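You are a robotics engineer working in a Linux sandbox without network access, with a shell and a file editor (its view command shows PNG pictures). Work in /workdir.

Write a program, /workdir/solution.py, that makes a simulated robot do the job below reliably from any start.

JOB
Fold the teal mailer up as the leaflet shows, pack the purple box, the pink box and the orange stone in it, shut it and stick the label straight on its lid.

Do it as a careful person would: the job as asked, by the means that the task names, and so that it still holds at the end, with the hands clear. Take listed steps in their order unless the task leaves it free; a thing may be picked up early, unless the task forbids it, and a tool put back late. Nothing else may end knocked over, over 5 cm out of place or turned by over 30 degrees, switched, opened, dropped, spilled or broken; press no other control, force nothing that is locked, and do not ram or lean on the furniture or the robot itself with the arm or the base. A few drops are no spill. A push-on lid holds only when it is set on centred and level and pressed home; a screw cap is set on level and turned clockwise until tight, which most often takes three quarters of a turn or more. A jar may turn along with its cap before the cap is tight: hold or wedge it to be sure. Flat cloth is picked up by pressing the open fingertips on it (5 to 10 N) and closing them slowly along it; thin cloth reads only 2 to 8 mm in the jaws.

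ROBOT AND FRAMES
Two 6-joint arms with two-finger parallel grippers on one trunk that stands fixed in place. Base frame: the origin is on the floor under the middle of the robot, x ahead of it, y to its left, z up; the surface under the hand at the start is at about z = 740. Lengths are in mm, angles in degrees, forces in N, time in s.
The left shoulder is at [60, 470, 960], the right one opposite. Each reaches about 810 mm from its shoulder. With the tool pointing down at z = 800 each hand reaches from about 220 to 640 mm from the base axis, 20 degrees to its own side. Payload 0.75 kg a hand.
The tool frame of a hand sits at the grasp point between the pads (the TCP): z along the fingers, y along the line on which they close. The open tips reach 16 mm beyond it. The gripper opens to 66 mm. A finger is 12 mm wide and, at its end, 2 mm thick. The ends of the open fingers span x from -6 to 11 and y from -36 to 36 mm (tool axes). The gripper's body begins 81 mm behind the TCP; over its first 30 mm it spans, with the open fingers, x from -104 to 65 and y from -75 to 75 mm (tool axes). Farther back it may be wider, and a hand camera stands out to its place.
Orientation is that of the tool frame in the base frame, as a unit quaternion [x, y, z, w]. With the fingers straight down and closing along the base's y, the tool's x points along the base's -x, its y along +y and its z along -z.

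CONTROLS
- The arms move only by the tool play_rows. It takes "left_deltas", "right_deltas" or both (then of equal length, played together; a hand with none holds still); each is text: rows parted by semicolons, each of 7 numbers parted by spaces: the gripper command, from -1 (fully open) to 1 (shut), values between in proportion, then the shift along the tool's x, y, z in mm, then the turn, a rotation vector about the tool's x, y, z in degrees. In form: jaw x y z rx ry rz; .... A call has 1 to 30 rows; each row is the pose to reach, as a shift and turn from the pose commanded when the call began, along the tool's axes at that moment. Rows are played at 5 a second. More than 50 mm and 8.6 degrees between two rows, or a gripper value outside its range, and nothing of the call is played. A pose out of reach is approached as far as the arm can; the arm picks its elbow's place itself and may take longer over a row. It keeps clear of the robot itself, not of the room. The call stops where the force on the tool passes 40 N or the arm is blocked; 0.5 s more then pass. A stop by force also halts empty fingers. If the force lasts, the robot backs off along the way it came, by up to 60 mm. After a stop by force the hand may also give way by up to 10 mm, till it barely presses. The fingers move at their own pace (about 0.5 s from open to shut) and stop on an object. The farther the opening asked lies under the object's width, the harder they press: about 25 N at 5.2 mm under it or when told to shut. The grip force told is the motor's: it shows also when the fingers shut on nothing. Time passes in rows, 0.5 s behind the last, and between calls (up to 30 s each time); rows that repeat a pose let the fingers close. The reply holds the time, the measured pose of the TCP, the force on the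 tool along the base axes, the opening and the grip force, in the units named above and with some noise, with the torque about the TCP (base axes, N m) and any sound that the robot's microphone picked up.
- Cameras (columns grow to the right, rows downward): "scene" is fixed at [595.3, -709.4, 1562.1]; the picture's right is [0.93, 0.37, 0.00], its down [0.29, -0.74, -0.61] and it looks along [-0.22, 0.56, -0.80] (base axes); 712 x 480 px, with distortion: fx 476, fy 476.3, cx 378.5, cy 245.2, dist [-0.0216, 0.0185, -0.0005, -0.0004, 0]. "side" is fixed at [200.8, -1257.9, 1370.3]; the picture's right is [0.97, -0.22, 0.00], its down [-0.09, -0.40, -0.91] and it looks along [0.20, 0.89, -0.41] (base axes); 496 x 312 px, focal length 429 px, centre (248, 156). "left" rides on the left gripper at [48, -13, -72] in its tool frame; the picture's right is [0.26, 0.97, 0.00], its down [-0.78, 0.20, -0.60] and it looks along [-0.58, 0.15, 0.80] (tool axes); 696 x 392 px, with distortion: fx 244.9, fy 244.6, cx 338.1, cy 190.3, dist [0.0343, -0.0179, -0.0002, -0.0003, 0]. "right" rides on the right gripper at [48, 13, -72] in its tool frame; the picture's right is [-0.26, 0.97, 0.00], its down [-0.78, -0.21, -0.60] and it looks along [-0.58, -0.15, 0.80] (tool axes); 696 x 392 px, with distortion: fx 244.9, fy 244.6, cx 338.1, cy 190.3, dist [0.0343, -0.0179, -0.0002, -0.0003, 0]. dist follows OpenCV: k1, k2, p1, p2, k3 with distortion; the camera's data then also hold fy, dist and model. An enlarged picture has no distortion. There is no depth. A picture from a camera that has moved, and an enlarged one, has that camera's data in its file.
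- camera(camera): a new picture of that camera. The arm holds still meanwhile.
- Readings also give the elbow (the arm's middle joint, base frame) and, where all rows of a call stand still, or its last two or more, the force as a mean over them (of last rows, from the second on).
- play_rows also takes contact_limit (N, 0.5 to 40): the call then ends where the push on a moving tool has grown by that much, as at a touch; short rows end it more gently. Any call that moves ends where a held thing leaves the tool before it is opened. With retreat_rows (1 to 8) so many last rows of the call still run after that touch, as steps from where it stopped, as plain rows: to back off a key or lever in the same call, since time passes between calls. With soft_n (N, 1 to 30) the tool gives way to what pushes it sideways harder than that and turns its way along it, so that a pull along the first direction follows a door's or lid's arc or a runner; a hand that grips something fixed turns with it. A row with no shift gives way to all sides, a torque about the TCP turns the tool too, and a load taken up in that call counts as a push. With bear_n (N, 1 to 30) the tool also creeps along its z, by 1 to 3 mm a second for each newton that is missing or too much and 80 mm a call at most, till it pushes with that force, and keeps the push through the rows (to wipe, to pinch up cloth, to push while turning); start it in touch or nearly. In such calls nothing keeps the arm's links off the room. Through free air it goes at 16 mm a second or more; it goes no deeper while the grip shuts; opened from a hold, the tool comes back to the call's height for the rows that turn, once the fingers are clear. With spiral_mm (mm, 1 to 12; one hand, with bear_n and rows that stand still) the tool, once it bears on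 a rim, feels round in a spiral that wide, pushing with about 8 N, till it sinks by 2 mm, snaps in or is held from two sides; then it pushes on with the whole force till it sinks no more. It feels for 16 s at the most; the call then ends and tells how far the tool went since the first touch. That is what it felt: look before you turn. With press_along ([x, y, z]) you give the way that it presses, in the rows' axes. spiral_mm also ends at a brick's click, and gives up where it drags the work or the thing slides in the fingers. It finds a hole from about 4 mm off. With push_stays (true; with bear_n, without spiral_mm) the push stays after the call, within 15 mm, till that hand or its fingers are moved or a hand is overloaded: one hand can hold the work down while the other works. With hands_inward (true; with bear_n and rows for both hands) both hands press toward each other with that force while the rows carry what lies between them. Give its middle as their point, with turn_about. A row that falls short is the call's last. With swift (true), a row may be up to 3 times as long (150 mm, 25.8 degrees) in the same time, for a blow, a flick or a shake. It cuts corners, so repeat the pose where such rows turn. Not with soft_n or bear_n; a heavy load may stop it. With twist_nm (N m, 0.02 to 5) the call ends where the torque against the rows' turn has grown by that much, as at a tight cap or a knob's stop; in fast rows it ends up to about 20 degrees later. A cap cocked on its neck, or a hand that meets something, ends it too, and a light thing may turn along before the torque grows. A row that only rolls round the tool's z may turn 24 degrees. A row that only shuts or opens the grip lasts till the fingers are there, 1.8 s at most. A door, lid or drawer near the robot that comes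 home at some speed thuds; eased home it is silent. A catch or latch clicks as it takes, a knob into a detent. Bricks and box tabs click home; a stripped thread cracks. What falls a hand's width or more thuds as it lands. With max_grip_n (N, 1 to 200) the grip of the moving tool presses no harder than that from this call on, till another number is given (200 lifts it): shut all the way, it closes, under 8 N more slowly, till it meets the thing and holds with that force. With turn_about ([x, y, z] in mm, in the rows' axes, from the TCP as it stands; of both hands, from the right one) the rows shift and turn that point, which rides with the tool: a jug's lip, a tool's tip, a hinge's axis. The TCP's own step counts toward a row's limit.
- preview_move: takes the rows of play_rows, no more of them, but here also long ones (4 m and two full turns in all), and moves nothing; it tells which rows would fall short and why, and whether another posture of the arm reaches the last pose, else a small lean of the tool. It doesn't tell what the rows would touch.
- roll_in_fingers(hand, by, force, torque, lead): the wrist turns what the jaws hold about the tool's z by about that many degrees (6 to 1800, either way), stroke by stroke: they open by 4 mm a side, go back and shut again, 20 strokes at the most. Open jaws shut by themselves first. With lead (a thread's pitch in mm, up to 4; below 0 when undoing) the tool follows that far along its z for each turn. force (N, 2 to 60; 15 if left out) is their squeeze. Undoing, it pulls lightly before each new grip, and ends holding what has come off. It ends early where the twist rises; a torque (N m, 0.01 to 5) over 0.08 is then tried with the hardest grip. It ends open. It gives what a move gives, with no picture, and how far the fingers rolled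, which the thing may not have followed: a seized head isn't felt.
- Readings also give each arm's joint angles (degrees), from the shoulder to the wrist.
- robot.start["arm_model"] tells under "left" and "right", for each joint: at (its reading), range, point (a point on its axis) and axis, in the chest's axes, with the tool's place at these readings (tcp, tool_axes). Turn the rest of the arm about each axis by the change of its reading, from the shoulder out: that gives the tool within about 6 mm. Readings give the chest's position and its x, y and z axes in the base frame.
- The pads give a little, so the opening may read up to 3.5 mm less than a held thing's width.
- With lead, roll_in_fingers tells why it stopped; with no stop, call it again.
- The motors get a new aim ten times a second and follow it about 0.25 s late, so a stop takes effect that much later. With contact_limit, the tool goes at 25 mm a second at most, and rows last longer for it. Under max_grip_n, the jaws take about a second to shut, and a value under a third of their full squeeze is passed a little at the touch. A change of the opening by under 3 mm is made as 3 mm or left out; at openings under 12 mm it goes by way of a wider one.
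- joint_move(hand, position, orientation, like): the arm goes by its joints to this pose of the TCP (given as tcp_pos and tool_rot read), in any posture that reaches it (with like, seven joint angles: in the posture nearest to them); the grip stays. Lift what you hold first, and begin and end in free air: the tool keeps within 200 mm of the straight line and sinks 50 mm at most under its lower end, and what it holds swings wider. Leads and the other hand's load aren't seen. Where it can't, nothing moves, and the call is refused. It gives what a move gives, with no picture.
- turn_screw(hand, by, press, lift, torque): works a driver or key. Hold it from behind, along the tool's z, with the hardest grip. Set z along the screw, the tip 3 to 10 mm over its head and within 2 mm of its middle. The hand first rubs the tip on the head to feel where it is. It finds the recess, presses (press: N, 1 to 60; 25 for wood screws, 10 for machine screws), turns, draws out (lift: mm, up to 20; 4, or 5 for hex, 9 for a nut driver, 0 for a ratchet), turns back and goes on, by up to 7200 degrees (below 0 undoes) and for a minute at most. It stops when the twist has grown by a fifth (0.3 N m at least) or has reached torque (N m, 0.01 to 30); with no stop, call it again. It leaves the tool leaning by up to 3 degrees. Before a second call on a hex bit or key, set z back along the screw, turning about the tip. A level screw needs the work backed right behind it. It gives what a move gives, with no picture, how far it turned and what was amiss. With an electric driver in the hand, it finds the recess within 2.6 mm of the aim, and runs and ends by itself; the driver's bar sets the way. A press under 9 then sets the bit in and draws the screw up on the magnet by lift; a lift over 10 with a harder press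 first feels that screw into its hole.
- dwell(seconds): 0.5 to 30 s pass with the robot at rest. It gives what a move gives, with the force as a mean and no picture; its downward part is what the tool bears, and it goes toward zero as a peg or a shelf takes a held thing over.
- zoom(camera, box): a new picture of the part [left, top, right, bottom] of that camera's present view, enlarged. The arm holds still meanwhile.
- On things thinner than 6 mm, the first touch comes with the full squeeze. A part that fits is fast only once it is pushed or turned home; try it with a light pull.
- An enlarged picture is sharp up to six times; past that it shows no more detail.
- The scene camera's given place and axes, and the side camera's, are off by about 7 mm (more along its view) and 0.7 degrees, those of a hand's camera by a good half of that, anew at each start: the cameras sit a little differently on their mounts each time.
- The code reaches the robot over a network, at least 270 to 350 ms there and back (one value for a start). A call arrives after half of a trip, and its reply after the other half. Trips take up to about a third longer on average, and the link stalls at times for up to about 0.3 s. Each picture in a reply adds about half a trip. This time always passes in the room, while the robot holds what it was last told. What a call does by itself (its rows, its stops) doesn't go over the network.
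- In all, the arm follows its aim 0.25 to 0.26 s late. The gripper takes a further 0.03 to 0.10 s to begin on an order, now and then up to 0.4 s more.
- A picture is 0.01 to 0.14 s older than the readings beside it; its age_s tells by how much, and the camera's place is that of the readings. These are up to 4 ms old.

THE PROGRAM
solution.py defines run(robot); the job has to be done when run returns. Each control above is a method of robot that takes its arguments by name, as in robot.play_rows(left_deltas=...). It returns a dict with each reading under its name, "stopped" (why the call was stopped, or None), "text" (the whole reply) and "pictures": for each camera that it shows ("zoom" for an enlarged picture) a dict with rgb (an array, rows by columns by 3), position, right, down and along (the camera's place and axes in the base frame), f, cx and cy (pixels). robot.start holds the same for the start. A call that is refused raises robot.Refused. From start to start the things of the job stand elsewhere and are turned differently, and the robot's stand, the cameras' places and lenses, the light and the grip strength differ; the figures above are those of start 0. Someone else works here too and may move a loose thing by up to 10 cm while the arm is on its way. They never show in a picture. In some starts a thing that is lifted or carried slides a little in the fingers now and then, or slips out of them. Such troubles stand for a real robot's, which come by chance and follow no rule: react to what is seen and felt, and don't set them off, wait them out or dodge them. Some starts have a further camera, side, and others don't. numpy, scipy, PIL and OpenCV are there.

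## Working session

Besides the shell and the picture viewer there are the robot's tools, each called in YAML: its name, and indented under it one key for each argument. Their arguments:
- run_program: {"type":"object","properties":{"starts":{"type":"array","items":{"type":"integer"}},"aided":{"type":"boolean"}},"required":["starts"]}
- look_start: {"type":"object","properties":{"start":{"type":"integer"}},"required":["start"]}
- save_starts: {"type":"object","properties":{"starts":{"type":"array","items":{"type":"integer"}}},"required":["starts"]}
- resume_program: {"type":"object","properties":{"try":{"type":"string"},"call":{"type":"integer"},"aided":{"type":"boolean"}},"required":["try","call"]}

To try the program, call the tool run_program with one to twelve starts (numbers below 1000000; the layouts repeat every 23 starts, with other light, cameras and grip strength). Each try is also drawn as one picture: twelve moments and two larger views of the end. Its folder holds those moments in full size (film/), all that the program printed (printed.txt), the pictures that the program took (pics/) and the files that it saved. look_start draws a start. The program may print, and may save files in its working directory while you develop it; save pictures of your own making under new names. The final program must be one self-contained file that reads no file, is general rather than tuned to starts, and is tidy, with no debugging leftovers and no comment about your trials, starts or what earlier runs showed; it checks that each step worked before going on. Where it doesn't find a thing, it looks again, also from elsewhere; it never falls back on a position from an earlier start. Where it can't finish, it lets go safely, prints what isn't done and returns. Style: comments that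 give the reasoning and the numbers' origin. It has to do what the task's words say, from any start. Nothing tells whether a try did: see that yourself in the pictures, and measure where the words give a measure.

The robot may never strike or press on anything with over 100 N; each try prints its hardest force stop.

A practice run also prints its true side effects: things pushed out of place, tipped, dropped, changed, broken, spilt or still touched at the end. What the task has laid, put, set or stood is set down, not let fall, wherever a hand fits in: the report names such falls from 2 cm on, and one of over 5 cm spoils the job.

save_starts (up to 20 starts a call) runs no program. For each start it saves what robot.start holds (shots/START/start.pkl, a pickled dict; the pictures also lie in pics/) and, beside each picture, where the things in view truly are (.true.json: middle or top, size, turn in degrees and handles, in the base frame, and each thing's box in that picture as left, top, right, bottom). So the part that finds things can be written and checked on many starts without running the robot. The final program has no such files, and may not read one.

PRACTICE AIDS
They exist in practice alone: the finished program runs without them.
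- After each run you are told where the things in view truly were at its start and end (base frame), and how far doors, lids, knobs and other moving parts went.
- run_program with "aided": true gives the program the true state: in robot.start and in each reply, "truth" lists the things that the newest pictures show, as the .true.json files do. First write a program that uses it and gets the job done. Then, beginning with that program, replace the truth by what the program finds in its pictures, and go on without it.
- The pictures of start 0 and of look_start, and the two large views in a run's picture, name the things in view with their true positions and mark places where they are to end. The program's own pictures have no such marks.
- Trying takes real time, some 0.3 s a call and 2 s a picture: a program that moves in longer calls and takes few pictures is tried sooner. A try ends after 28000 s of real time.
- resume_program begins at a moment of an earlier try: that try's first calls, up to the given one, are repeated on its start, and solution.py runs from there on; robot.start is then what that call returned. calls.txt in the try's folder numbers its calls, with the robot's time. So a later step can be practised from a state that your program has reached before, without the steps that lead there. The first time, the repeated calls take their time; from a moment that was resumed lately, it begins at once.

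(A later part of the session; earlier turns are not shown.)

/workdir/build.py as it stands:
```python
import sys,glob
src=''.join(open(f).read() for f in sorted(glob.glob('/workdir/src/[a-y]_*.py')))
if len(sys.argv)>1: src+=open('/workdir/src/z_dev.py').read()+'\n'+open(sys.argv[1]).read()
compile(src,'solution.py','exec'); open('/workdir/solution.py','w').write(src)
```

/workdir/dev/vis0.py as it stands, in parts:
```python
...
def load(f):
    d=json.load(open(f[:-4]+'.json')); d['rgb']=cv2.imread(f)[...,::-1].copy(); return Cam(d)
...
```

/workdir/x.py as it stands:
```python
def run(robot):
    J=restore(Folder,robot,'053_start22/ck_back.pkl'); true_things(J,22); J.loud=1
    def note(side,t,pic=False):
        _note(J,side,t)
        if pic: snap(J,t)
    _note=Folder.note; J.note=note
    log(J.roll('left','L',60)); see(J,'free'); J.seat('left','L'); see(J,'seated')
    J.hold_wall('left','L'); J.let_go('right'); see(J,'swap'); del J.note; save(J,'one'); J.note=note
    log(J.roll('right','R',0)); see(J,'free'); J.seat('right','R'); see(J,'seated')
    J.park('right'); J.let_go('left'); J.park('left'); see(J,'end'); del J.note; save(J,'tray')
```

```bash
cd /workdir && cat src/z_dev.py; cat dry.py; cat L
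```

```text
# ---------------------------------------------------------------- development only
import pickle, os, time, traceback
np.set_printoptions(precision=1, suppress=True, linewidth=220)
LOG = open('log.txt', 'a', buffering=1)
def log(*a): print(*a, file=LOG)
_call = Rig.call
def _counted(self, name, **k):
    r = _call(self, name, **k)
    self.n = getattr(self, 'n', 0) + 1
    odd=[l for l in r['text'].split('\n') if l.strip() and not l.startswith(('left_', 'right_', 'chest', 't:')) and 'allow a turn' not in l]
    if odd and name not in ('camera','zoom') and (r.get('stopped') or any(w in r['text'] for w in ('out of reach','micro','sound','click','thud','heard')) or getattr(self,'loud',0)): log('  !', self.n, odd, {k:v for k,v in r.items() if 'sound' in k or 'hear' in k})
    if 'truth' in r:
        self.truth = getattr(self, 'truth', {})
        for t in r['truth']: self.truth[t['name'].replace('teal mailer ', '')] = dict(t, n=self.n)
    return r
Rig.call = _counted
def _pack(v):
    if type(v).__name__ in globals() and isinstance(globals()[type(v).__name__],type) and type(v).__module__==_pack.__module__: return ('__obj',type(v).__name__,_pack(v.__dict__))
    if isinstance(v,dict): return {k:_pack(x) for k,x in v.items()}
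    if type(v) in (list,tuple): return type(v)(_pack(x) for x in v)
    return v
def _unpack(v):
    if type(v) is tuple and len(v)==3 and isinstance(v[0],str) and v[0]=='__obj':
        o=globals()[v[1]].__new__(globals()[v[1]]); o.__dict__.update(_unpack(v[2])); return o
    if isinstance(v,dict): return {k:_unpack(x) for k,x in v.items()}
    if type(v) in (list,tuple): return type(v)(_unpack(x) for x in v)
    return v
def save(job, name):
    d = {k: _pack(v) for k, v in job.__dict__.items() if k not in ('robot', 'reply')}
    pickle.dump(d, open(f'ck_{name}.pkl', 'wb')); log('CHECKPOINT', name, 'call', job.n)
def restore(cls, robot, path):
    d = _unpack(pickle.load(open('/workdir/runs/' + path, 'rb'))); job = cls.__new__(cls); job.__dict__.update(d); job.robot = robot; job.reply = robot.start
    for s, a in d['arms'].items():
        if isinstance(a,dict): job.arms[s] = Arm.__new__(Arm); job.arms[s].extra_lead = np.zeros((2, 6)); job.arms[s].__dict__.update(a)
    if isinstance(d['mailer'],dict): job.mailer = Mailer(0, 0, 0); job.mailer.__dict__.update(d['mailer'])
    return job
def angles(job, tag=''):
    T = job.truth; m = T.get('teal mailer')
    log(job.n, tag, 'T:', m['centre'], m['yaw'], m['tilt'], {k.replace('left ', 'L').replace('right ', 'R').replace(' wall', ''): round(t['now']) for k, t in T.items() if 'now' in t and t['n'] == job.n and abs(t['now']-job.__dict__.setdefault('told',{}).get(k,0)) > 1.5})
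    job.__dict__.setdefault('told',{}).update({k:t['now'] for k,t in T.items() if 'now' in t and t['n']==job.n and abs(t['now']-job.told.get(k,0))>1.5})
def snap(job, tag='', side=None, centre=None, size=200):
    if side: v = job.look(side)
    else:
        if not hasattr(job, 'scene0'): w = job.look('scene'); job.scene0 = (w.p, w.R, w.f, w.centre)
        p, R, f, c = job.scene0; q = ((job.mailer.at(0, 20, 40) if centre is None else centre) - p) @ R; u = q[:2] / q[2] * f + c; h = size * f[0] / q[2]
        v = job.look('scene', [max(0, u[0] - h), max(0, u[1] - h * .7), min(712, u[0] + h), min(480, u[1] + h * .7)])
    os.makedirs('s', exist_ok=True); cv2.imwrite(f's/{job.n:04d}_{tag}.png', v.rgb[..., ::-1])
    if hasattr(job, 'truth'): angles(job, tag)
    return v
def state(job, side, tag=''):
    a = job.arms[side]; t, R = a.tip()
    log(job.n, tag, side[0], 'tip', job.mailer.local(t), 'lag', job.mailer.axes.T @ (t - a.aim()[0]), 'F', job.mailer.axes.T @ a.force, 'q', a.q.round(), 'o', a.opening)
def H(J, z, y): return J.mailer.axes @ tool_axes(z, y)
def F(J, p, R, which=0, o=0): return (J.mailer.at(*p) - which * o / 2 * R[:, 1], R, jaw_for(o))
def retruth(J):
    m=J.truth['teal mailer']; J.mailer.x,J.mailer.y=m['centre'][:2]; J.mailer.yaw=m['yaw']
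def pick(J,side,p,z,y):
    """of the two rolls, the one with the wrist nearest its middle"""
    a=J.arms[side]; best=None
    for s in (1,-1):
        R=H(J,z,s*np.array(y,float)); q,m=a.posture(J.mailer.at(*p),R,a.q)
        c=m*50+abs(q[5])
        if best is None or c<best[0]: best=(c,R)
    return best[1]

def face(J,z,x):
    z=unit(z); return H(J,z,cross(z,np.array(x,float)))

def note(J,side,tag,pic=False):
    a=J.arms[side]; t,R=a.tip(); m=J.mailer
    A,B=sorted((m.local(t+s*R[:,1]*a.opening/2) for s in (1,-1)),key=lambda p:-np.hypot(*p[:2])); o=J.arms['left' if side=='right' else 'right']
    log(J.n,tag,'A',A,'B',B,'aimz',round(a.aim()[0][2]-740,1),'F',m.axes.T@a.force,'o',a.opening,J.reply.get(side+'_gripper_force'),'other',round(np.linalg.norm(o.force)))
    if pic: snap(J,tag,side)
Folder.note=note
def peer(J,side,eye,target,roll,q0):
    a=J.arms[side]; al=unit(target-eye)
    r=unit(cross(al,UP)); C=np.column_stack([r,cross(al,r),al])@about_z(roll); R=C@a.lens_axes.T
    tip=eye-R@a.lens+R@TIP; q,m=a.posture(tip+UP*100,R,np.array(q0,float)); assert m<2
    J.play({side:[(a.q_aim+(q-a.q_aim)*f,-1) for f in np.linspace(0,1,30)[1:]]}); J.go(side,[(tip,R)],settle=1)
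def closeup(J,side,point,size,tag):
    a=J.arms[side]; p,R=a.camera_pose(a.q); q=(point-p)@R; u=q[:2]/q[2]*245+(338,190); h=size*245/q[2]
    h=min(h,340); u=np.clip(u,(h,h*.56),(696-h,392-h*.56)); v=J.look(side,[u[0]-h,u[1]-h*.56,u[0]+h,u[1]+h*.56]); os.makedirs('s',exist_ok=True)
    im=v.rgb[..., ::-1]
    if v.R[2,1]>0: im=im[::-1,::-1]
    cv2.imwrite(f's/{J.n:04d}_{tag}.png',im); angles(J,tag)
TN={'front':'front wall','back':'back wall','lid':'lid','flap':'flap'}
for t,w in (('L','left'),('R','right')):
    TN.update({f'front ear {t}':f'{w} front ear',f'back ear {t}':f'{w} back ear',f'outer {t}':f'{w} outer wall',f'top {t}':f'{w} wall top',f'inner {t}':f'{w} inner wall',f'wing {t}':f'{w} lid wing'})
def see(J,tag,side=None,**need):
    snap(J,tag,side)
    if 'DRY' in globals(): return
    retruth(J)
    for k,v in TN.items():
        if v in J.truth and 'now' in J.truth[v] and J.truth[v]['n']==J.n: J.mailer.angles[k]=J.truth[v]['now']
    for k,v in need.items(): assert J.mailer.angles[k.replace('_',' ')]>v,k
def brief(J,side,st):
    q,room=J.arms[side].postures(st); R=J.mailer.axes.T@st[1][1]
    return f"{side[0]} room {room.min():.0f} at {J.mailer.local(st[1][0]).round()} z {R[:,2].round(2).tolist()} x {R[:,0].round(1).tolist()}"
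def report(J,side,cost,work,hold): log('   plan',round(cost,1),brief(J,side,work),'|',brief(J,other_side(side),hold))
Hands.report=report
_choose=Hands.choose
def _logged(self,side,options,around,purpose):
    st=_choose(self,side,options,around,purpose); log('   plan',purpose,brief(self,side,st),'gap',round(min(around.clearance(s) for s in some(st))),'n',len(st)); return st
Hands.choose=_logged
def block(x,y,yaw,sx,sy,z0,z1):
    Q=about_z(yaw); return Solid([[Q@vec(a*sx/2,b*sy/2,z)+vec(x,y,0) for a,b in ((-1,-1),(1,-1),(1,1),(-1,1))] for z in (z0,z1)])
def true_things(J,layout):
    l=pickle.load(open('/workdir/truths.pkl','rb'))[layout]['label']; c=vec(*l['centre'])+about_z(l['yaw'])[:,1]*37
    J.things=[block(*c[:2],l['yaw'],120,118,740,816),block(*l['centre'][:2],l['yaw'],100,92,800,817)]
def why(J,side,options,around,top=12):
    a=J.arms[side]; rows=[]
    for k,(c,st) in enumerate(options):
        q,room=a.postures(st); gaps=[]
        for s in st:
            palm,f=hand_points(s); h=np.vstack([palm,f])
            g={'table':palm[:,2].min()-743,'plate':plate_distance(h),'card':hand_distance(s,around.points),'thing':min([t.distance(h).min() for t in around.things]+[99]),'hand':min([min(hand_distance(o,h),hand_distance(s,np.vstack(hand_points(o))))-4 for o in around.others]+[99])}
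            gaps.append(g)
        w={n:(round(min(g[n] for g in gaps)),int(np.argmin([g[n] for g in gaps]))) for n in gaps[0] if min(g[n] for g in gaps)<20}
        R=J.mailer.axes.T@st[-1][1]
        rows.append((-min([room.min()]+[v[0] for v in w.values()]),k,f"c {c:.0f} room {room.min():.0f}@{room.argmin()} q {q[room.argmin()].round()} z {R[:,2].round(2).tolist()} x {R[:,0].round(1).tolist()} {w}"))
    for r in sorted(rows)[:top]: log(r[1],r[2])
_choose2=Hands.choose
def _why(self,side,options,around,purpose):
    options=list(options)
    try: return _choose2(self,side,options,around,purpose)
    except GiveUp: why(self,side,options,around); raise
Hands.choose=_why

def show(J,*names):
    log('    ',{n:(round(J.truth[TN[n]]['now'],1) if J.truth[TN[n]]['n']==J.n else '-') for n in names if TN[n] in J.truth})
def probe(J,*names):
    """zoom on each panel until the truth lists it"""
    got={}
    if 'DRY' in globals(): return
    for n in names:
        if n in got: continue
        c=PANELS[n][3].mean(0); w=J.mailer.on(n,*c)
        p,R,f,cc=J.scene0; q=(w-p)@R; u=q[:2]/q[2]*f+cc
        J.look('scene',[u[0]-14,u[1]-10,u[0]+14,u[1]+10])
        got.update({k:round(J.truth[TN[k]]['now'],1) for k in names if TN[k] in J.truth and J.truth[TN[k]]['n']==J.n}); got.setdefault(n,'-')
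    log('    ',got); J.mailer.angles.update({k:v for k,v in got.items() if v!='-'})
"""dry run of solution.py on an ideal robot (no physics): catches crashes and reach problems"""
import runpy,pickle,sys,os,numpy as np,shutil
from scipy.spatial.transform import Rotation
shutil.rmtree('/tmp/dry',ignore_errors=True); os.makedirs('/tmp/dry'); os.chdir('/tmp/dry')
G=runpy.run_path('/workdir/solution.py'); G=G['run'].__globals__
START=pickle.load(open('/workdir/shots/%s/start.pkl'%(sys.argv[1] if len(sys.argv)>1 else 22),'rb'))
class Fake:
    Refused=RuntimeError; start=START; dry=True
jobs=[]
def call(self,name,**k):
    self.n=getattr(self,'n',0)+1; r=dict(START,stopped=None,text=''); r.pop('truth',None)
    if name in('camera','zoom'): r['pictures']=dict(r['pictures'],zoom=r['pictures'][k['camera']])
    for t in ('left_deltas','right_deltas'):
        if t in k:
            rows=np.array([[float(v) for v in x.split()] for x in k[t].split(';')]); assert len(rows)<=30
            self.rows=getattr(self,'rows',0)+len(rows)
    self.reply=r; return r
G['Rig'].call=call
send=G['Rig'].send
def send2(self,rows,options):
    ok=send(self,rows,options)
    for s in rows:
        a=self.arms[s]; a.q=a.q_aim.copy(); a.way=np.zeros(6); a.tcp,a.tcp_axes=a.chain(a.q)[:2]; a.opening=max(33*(1-a.jaw),2.4)
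    return ok
G['Rig'].send=send2
G['angles']=lambda *a,**k:None
G['DRY']=True
try: G['run'](Fake()); print('dry run ok')
finally:
    if '-v' in sys.argv: print(open('log.txt').read())
#!/bin/bash
# last run: log + montage of snaps
d=$(ls -d /workdir/runs/* | tail -1); echo $d; cat $d/log.txt | cut -c1-${W:-330}; tail -5 $d/printed.txt
ls $d/s/*.png >/dev/null 2>&1 && python3 /workdir/mont.py ${1:-4} ${2:-400} $d/s/*.png
```

```bash
cd /workdir && python3 build.py x.py && python3 dry.py 22
```

```text
dry run ok
```

resume_program:
  try: "053_start22"
  call: 191
  aided: true

```text
start 22: the program ran to its end; ended at 612 s after 61 calls; force stops 0; side effects: none; picture: runs/062_start22/film.png
truly, at the start (base frame, mm): teal mailer middle [352.0, -22.0, 741.0], turned -92.0 degrees; purple box middle [481.0, 242.0, 748.0], turned -166.0 degrees; teal mailer inside top [356.0, -22.0, 743.0], turned -92.0 degrees; pink box middle [259.0, -388.0, 748.0], turned -93.0 degrees; orange stone middle [404.0, -512.0, 749.0], turned -100.0 degrees; label middle [342.0, -363.0, 815.0], turned -90.0 degrees; label feeder middle [379.0, -364.0, 777.0], turned -90.0 degrees; teal mailer right inner wall middle [347.0, -209.0, 741.0], turned to 0.0 degrees (shut 90.0, open 0.0); teal mailer front wall middle [271.0, -20.0, 741.0], turned to -0.0 degrees (shut 90.0, open 0.0); teal mailer right wall top middle [348.0, -177.0, 741.0], turned to 0.0 degrees (shut 90.0, open 0.0); teal mailer left front ear middle [275.0, 93.0, 741.0], turned to -0.0 degrees (shut 90.0, open 0.0); teal mailer left outer wall middle [355.0, 100.0, 741.0], turned to -0.0 degrees (shut 90.0, open 0.0); teal mailer right outer wall middle [349.0, -145.0, 741.0], turned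 to -0.0 degrees (shut 90.0, open 0.0); teal mailer left wall top middle [356.0, 133.0, 741.0], turned to 0.0 degrees (shut 90.0, open 0.0); teal mailer right front ear middle [269.0, -133.0, 741.0], turned to -0.0 degrees (shut 90.0, open 0.0); teal mailer back wall middle [434.0, -24.0, 741.0], turned to -0.0 degrees (shut 90.0, open 0.0)
truly, at the end (base frame, mm): teal mailer middle [423.0, -1.0, 741.0], turned -84.0 degrees; purple box middle [493.0, 248.0, 748.0], turned -164.0 degrees; teal mailer inside top [427.0, 0.0, 743.0], turned -84.0 degrees; pink box middle [259.0, -388.0, 748.0], turned -93.0 degrees; orange stone middle [404.0, -512.0, 749.0], turned -100.0 degrees; label middle [342.0, -363.0, 815.0], turned -90.0 degrees; label feeder middle [379.0, -364.0, 777.0], turned -90.0 degrees; teal mailer left lid wing middle [465.0, 107.0, 851.0], turned to 0.2 degrees (shut 90.0, open 0.0); teal mailer right lid wing middle [486.0, -98.0, 851.0], turned to 0.6 degrees (shut 90.0, open 0.0); teal mailer left wall top middle [414.0, 89.0, 799.0], turned to 93.1 degrees (shut 90.0, open 0.0); teal mailer right wall top middle [431.0, -91.0, 799.0], turned to 93.8 degrees (shut 90.0, open 0.0); teal mailer right front ear middle [402.0, -94.0, 769.0], turned to 89.4 degrees (shut 90.0, open 0.0); teal mailer left front ear middle [384.0, 86.0, 769.0], turned to 89.4 degrees (shut 90.0, open 0.0); teal mailer left outer wall middle [413.0, 92.0, 771.0], turned to 89.5 degrees (shut 90.0, open 0.0); teal mailer right outer wall middle [432.0, -94.0, 771.0], turned to 89.5 degrees (shut 90.0, open 0.0); mailer leaflet middle [668.0, -341.0, 873.0], turned -94.0 degrees
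truly, parts that move: teal mailer right inner wall turns from 90 (shut) to 0 (open) degrees: 0 at the start, 0 to 109 on the way, 85.5 at the end; teal mailer front wall turns from 90 (shut) to 0 (open) degrees: -0 at the start, -0 to 89.3 on the way, 89.3 at the end; teal mailer right wall top turns from 90 (shut) to 0 (open) degrees: 0 at the start, 0 to 98.3 on the way, 93.8 at the end; teal mailer left front ear turns from 90 (shut) to 0 (open) degrees: -0 at the start, -0 to 93.4 on the way, 89.4 at the end; teal mailer left outer wall turns from 90 (shut) to 0 (open) degrees: -0 at the start, -0 to 90.4 on the way, 89.5 at the end; teal mailer right outer wall turns from 90 (shut) to 0 (open) degrees: -0 at the start, -0 to 90.4 on the way, 89.5 at the end; teal mailer left wall top turns from 90 (shut) to 0 (open) degrees: 0 at the start, 0 to 94.3 on the way, 93.1 at the end; teal mailer right front ear turns from 90 (shut) to 0 (open) degrees: -0 at the start, -0 to 90 on the way, 89.4 at the end
```

```bash
cd /workdir && W=220 ./L 4 400
```

```text
/workdir/runs/062_start22
   plan roll a side wall l room 40 at [-214.  -33.   46.] z [0.21, 0.17, -0.96] x [-0.8, 0.5, -0.1] gap 19 n 25
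195 rolled A [-94.  -21.   21.9] B [-72.5 -21.2  23.5] aimz 18.6 F [-5.  -1.8  4.1] o 21.6 2.2 other 15
196 rolled T: [423.0, -2.0, 741.0] -85.0 0 {'Rwall top': 3, 'Linner': 71, 'Router': 34, 'Rfront ear': 83, 'Lwall top': 88, 'Rback ear': 91, 'Louter': 89, 'Lfront ear': 89, 'Lback ear': 89}
197 squeeze A [-92.3 -23.5  18.6] B [-83.7 -23.6  19.2] aimz 7.9 F [ 3.3  1.7 15.1] o 8.6 28.4 other 15
198 squeeze T: [424.0, -3.0, 741.0] -84.0 0 {'Linner': 110, 'Lwall top': 70}
199 squeeze A [-93.5 -25.3  18. ] B [-84.  -25.5  19.3] aimz 7.8 F [11.6  6.6  2.2] o 9.6 28.7 other 15
200 squeeze T: [422.0, -1.0, 741.0] -84.0 0 {'Lwall top': 69}
201 squeeze A [-96.  -24.5  18.9] B [-87.4 -24.5  18.3] aimz 8.0 F [-7.1 -2.2 12. ] o 8.6 28.6 other 14
202 squeeze T: [422.0, 0.0, 741.0] -84.0 0 {'Linner': 102, 'Lwall top': 79, 'Louter': 90}
True
204 free T: [422.0, 0.0, 742.0] -84.0 0 {}
   plan press the tabs home l room 27 at [-87. -20.  62.] z [-0.0, 0.28, -0.96] x [1.0, -0.0, -0.0] gap 27 n 2
  ! 208 ['heard: click, click'] {'heard': 'click, click'}
208 seat A [-87.7 -20.4  62.1] B [-87.7 -20.4  62.1] aimz 48.3 F [ 0.9  0.7 13.4] o 0.0 23.1 other 14
209 seat T: [422.0, 0.0, 741.0] -84.0 0 {'Linner': 99, 'Lwall top': 81}
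210 seat A [-87.1 -21.2  61. ] B [-87.1 -21.2  61. ] aimz 34.6 F [ 3.2  4.  21.3] o 0.0 22.7 other 13
211 seat T: [422.0, 0.0, 741.0] -84.0 0 {'Linner': 91, 'Lwall top': 89}
212 seat A [-86.5 -21.4  60.5] B [-86.5 -21.4  60.5] aimz 20.9 F [ 1.1  4.  32.1] o 0.0 22.9 other 12
213 seat T: [422.0, 0.0, 741.0] -84.0 0 {'Linner': 86, 'Lwall top': 94}
215 seated T: [422.0, 0.0, 742.0] -84.0 0 {}
   plan hold a side wall l room 85 at [-90. -10.  36.] z [-0.0, 0.28, -0.96] x [-0.0, 1.0, 0.3] gap 18 n 2
220 pinch A [-93.3  -9.1  36.1] B [-84.9  -9.2  36.1] aimz 36.0 F [-5.6 -4.3  2.8] o 8.4 28.6 other 13
223 swap T: [423.0, -1.0, 741.0] -84.0 0 {'Rback ear': 86}
CHECKPOINT one call 223
   plan roll a side wall r room 56 at [220.   0.  43.] z [-0.07, 0.27, -0.96] x [0.0, 1.0, 0.3] gap 17 n 20
227 rolled A [96.1  4.5 19.5] B [71.9  4.1 21.1] aimz 18.7 F [-0.5  1.1  3.1] o 24.2 0.6 other 16
228 rolled T: [424.0, 0.0, 741.0] -84.0 0 {'Rinner': 61, 'Rwall top': 98, 'Router': 89, 'Rfront ear': 89, 'Rback ear': 89}
229 squeeze A [95.2  4.4 19.4] B [77.4  4.2 20.9] aimz 6.4 F [-1.9  3.3 13.7] o 17.8 26.3 other 17
230 squeeze T: [424.0, 0.0, 741.0] -84.0 0 {'Rinner': 84, 'Rwall top': 83}
231 squeeze A [95.5  2.6 19.8] B [85.2  2.3 21.3] aimz 6.2 F [-5.6  7.   3.6] o 10.4 27.4 other 16
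232 squeeze T: [423.0, -1.0, 741.0] -84.0 0 {'Rinner': 109, 'Rwall top': 70}
233 squeeze A [96.   1.9 20. ] B [87.4  2.1 19.5] aimz 6.4 F [ 6.6 -6.  15.4] o 8.6 22.5 other 16
234 squeeze T: [422.0, -1.0, 741.0] -84.0 0 {'Rinner': 101, 'Rwall top': 79}
  ! 235 ['heard: click, click'] {'heard': 'click, click'}
True
236 free T: [422.0, -1.0, 741.0] -84.0 0 {}
   plan press the tabs home r room 83 at [ 87. -20.  62.] z [-0.0, 0.28, -0.96] x [-1.0, -0.0, -0.0] gap 27 n 2
240 seat A [ 87.5 -19.8  61.6] B [ 87.5 -19.8  61.6] aimz 47.9 F [-1.2  2.1 14.4] o 0.0 22.4 other 15
241 seat T: [423.0, -1.0, 741.0] -84.0 0 {'Rinner': 96, 'Rwall top': 83}
242 seat A [ 86.8 -19.9  60.8] B [ 86.8 -19.9  60.8] aimz 33.8 F [ 1.  -0.6 22.6] o 0.0 23.4 other 15
243 seat T: [422.0, -1.0, 741.0] -84.0 0 {'Rinner': 89, 'Rwall top': 92}
244 seat A [ 86.7 -20.   60.4] B [ 86.7 -20.   60.4] aimz 19.7 F [-0.8  2.6 32.8] o 0.0 23.1 other 14
245 seat T: [422.0, -1.0, 741.0] -84.0 0 {'Rinner': 86, 'Rwall top': 95}
247 seated T: [422.0, -1.0, 742.0] -84.0 0 {}
252 end T: [423.0, -1.0, 741.0] -84.0 0 {}
CHECKPOINT tray call 252
```

View /workdir/m.png

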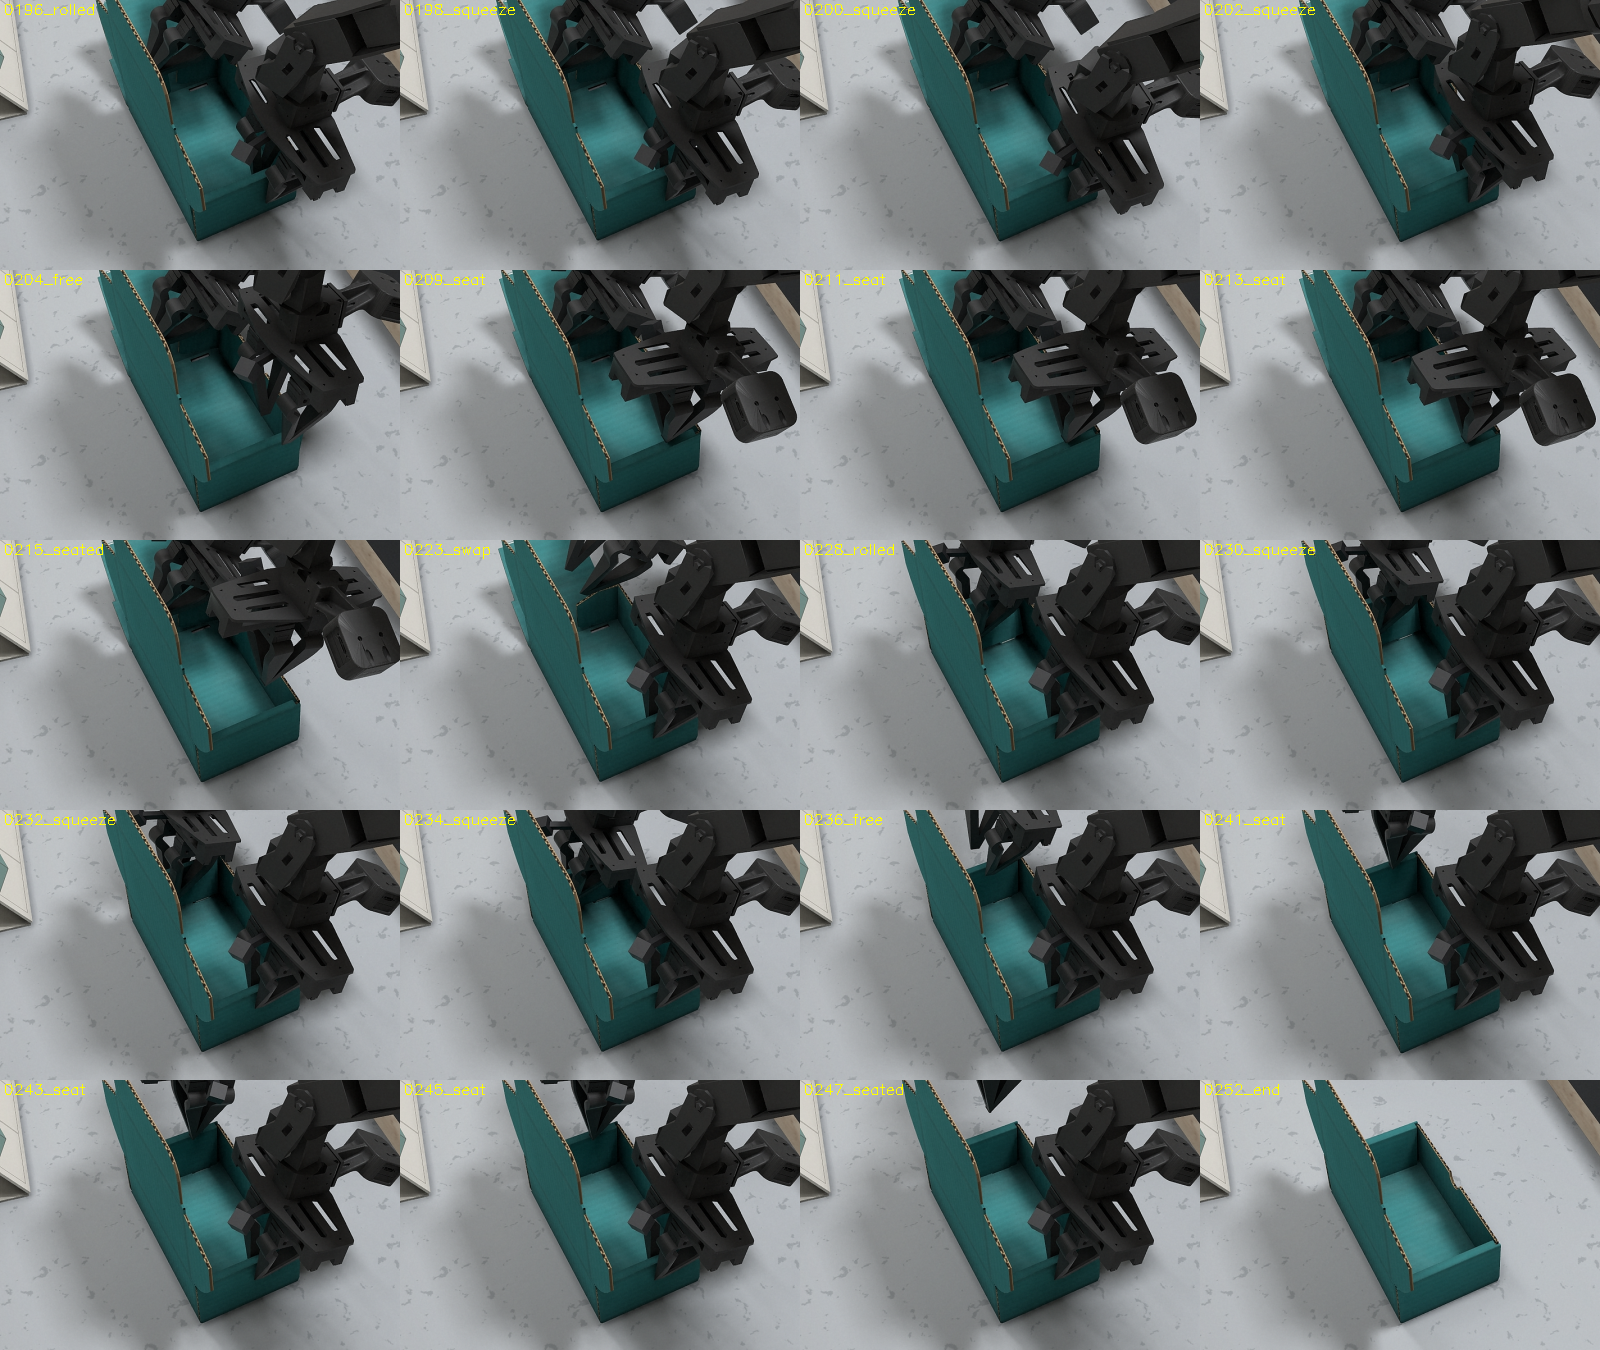

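```bash
cd /workdir && cat > t16.py <<'E'
import pickle,numpy as np
T=pickle.load(open('truths.pkl','rb'))
print(T[0].keys() if isinstance(T,dict) else type(T))
for n in ('purple box','pink box','orange stone','label','label feeder','mailer leaflet'):
    for k in range(23):
        if n in T[k]: print(T[k][n]); break
for k in range(23):
    print(k,' | '.join(f"{n[:6]} {T[k][n]['centre'][0]:.0f},{T[k][n]['centre'][1]:.0f} {T[k][n]['yaw']:.0f}" if n in T[k] else n[:6]+' -' for n in ('teal mailer','purple box','pink box','orange stone','label','mailer leaflet')))
print({n:set(tuple(T[k][n]['size']) for k in range(23) if n in T[k]) for n in ('purple box','pink box','orange stone','label')})
print(set(n for k in range(23) for n in T[k] if 'teal' not in n))
E
python3 t16.py
```

```text
dict_keys(['teal mailer', 'purple box', 'teal mailer inside', 'pink box', 'orange stone', 'label', 'teal mailer front wall', 'teal mailer left front ear', 'teal mailer left outer wall', 'teal mailer back wall', 'teal mailer right front ear', 'teal mailer right outer wall', 'teal mailer left wall top', 'teal mailer left back ear', 'teal mailer right inner wall', 'teal mailer right wall top'])
{'name': 'purple box', 'centre': [580.0, 199.0, 748.0], 'size': [118.0, 28.0, 16.0], 'yaw': 20.0, 'tilt': 0, 'foot_top_z': [740.0, 756.0], 'box': [360, 200, 379, 253]}
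{'name': 'pink box', 'centre': [355.0, -234.0, 748.0], 'size': [78.0, 40.0, 16.0], 'yaw': 34.0, 'tilt': 0, 'foot_top_z': [740.0, 756.0], 'box': [-14, -63, 95, 35]}
{'name': 'orange stone', 'centre': [581.0, -182.0, 749.0], 'size': [53.0, 83.0, 18.0], 'yaw': 150.0, 'tilt': 0, 'foot_top_z': [740.0, 758.0]}
{'name': 'label', 'centre': [453.0, -355.0, 815.0], 'size': [100.0, 92.0, 0.0], 'yaw': -90.0, 'tilt': 0, 'foot_top_z': [814.0, 816.0], 'box': [-68, 29, -39, 101]}
{'name': 'label feeder', 'centre': [507.0, -260.0, 777.0], 'size': [120.0, 118.0, 75.0], 'yaw': -108.0, 'tilt': 0, 'foot_top_z': [740.0, 815.0], 'box': [-73, 51, 90, 151]}
{'name': 'mailer leaflet', 'centre': [601.0, -383.0, 873.0], 'size': [420.0, 193.0, 265.0], 'yaw': -89.0, 'tilt': 0, 'foot_top_z': [740.0, 1005.0], 'box': [-71, 83, 152, 262]}
0 teal m 381,49 -98 | purple 580,199 20 | pink b 355,-234 34 | orange 581,-182 150 | label 453,-355 -90 | mailer -
1 teal m 351,30 -58 | purple 395,362 -48 | pink b 281,-380 -35 | orange 314,-218 92 | label 472,-249 -108 | mailer -
2 teal m 399,59 -20 | purple 297,378 162 | pink b 260,-95 17 | orange 294,-320 62 | label 442,-296 -88 | mailer -
3 teal m 376,25 -98 | purple 508,326 2 | pink b 448,-295 95 | orange 545,-173 -21 | label 529,-357 -110 | mailer -
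4 teal m 301,-17 -107 | purple 244,231 1 | pink b 230,-417 86 | orange 429,-262 146 | label 331,-420 -68 | mailer 601,-383 -89
5 teal m 394,-1 12 | purple 337,313 18 | pink b 319,-443 2 | orange 356,-308 -178 | label 438,-372 -74 | mailer -
6 teal m 424,191 -52 | purple 380,442 -11 | pink b 350,-108 -104 | orange 436,-104 -16 | label 427,-298 -99 | mailer -
7 teal m 303,18 -108 | purple 400,328 -10 | pink b 293,-352 -120 | orange 288,-235 48 | label 408,-267 -109 | mailer -
8 teal m 323,133 -91 | purple 458,416 160 | pink b 297,-286 -3 | orange 535,-92 90 | label 421,-211 -90 | mailer -
9 teal m 437,146 69 | purple 372,387 77 | pink b 305,-273 -58 | orange 419,-168 -131 | label 422,-352 -85 | mailer -
10 teal m 344,-70 -93 | purple 391,240 153 | pink b 262,-416 25 | orange 324,-319 -69 | label 447,-293 -100 | mailer -
11 teal m 446,136 117 | purple 401,390 118 | pink b 369,-229 36 | orange 436,-375 -9 | label 542,-172 -80 | mailer -
12 teal m 325,-34 -79 | purple 369,262 164 | pink b 334,-389 -89 | orange 340,-503 -156 | label 474,-346 -102 | mailer -
13 teal m 348,19 -62 | purple 394,367 179 | pink b 472,-389 47 | orange 338,-230 -71 | label 494,-239 -88 | mailer -
14 teal m 290,113 -97 | purple 358,374 8 | pink b 250,-313 132 | orange 405,-95 164 | label 346,-230 -98 | mailer -
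15 teal m 362,59 -66 | purple 357,342 98 | pink b 302,-375 -5 | orange 325,-241 -36 | label 490,-303 -64 | mailer -
16 teal m 411,126 -68 | purple 503,397 -157 | pink b 421,-117 -25 | orange 579,-117 106 | label 515,-282 -84 | mailer -
17 teal m 343,92 -67 | purple 541,377 -80 | pink b 330,-287 38 | orange 330,-158 5 | label 493,-103 -88 | mailer -
18 teal m 358,-63 -100 | purple 313,223 40 | pink b 338,-461 -130 | orange 319,-571 -67 | label 430,-477 -97 | mailer -
19 teal m 365,91 -89 | purple 353,401 27 | pink b 457,-286 51 | orange 309,-181 44 | label 477,-117 -101 | mailer -
20 teal m 345,138 52 | purple 347,383 129 | pink b 371,-79 -77 | orange 351,-309 -117 | label 443,-279 -85 | mailer -
21 teal m 319,-85 -80 | purple 374,215 131 | pink b 237,-374 144 | orange 352,-450 -17 | label 455,-327 -90 | mailer -
22 teal m 352,-22 -92 | purple 481,242 -166 | pink b 259,-388 -93 | orange 404,-512 -100 | label 342,-363 -90 | mailer -
{'purple box': {(118.0, 28.0, 16.0)}, 'pink box': {(78.0, 40.0, 16.0)}, 'orange stone': {(53.0, 83.0, 18.0)}, 'label': {(100.0, 92.0, 0.0)}}
{'pink box', 'mailer leaflet', 'label', 'orange stone', 'label feeder', 'purple box'}
```

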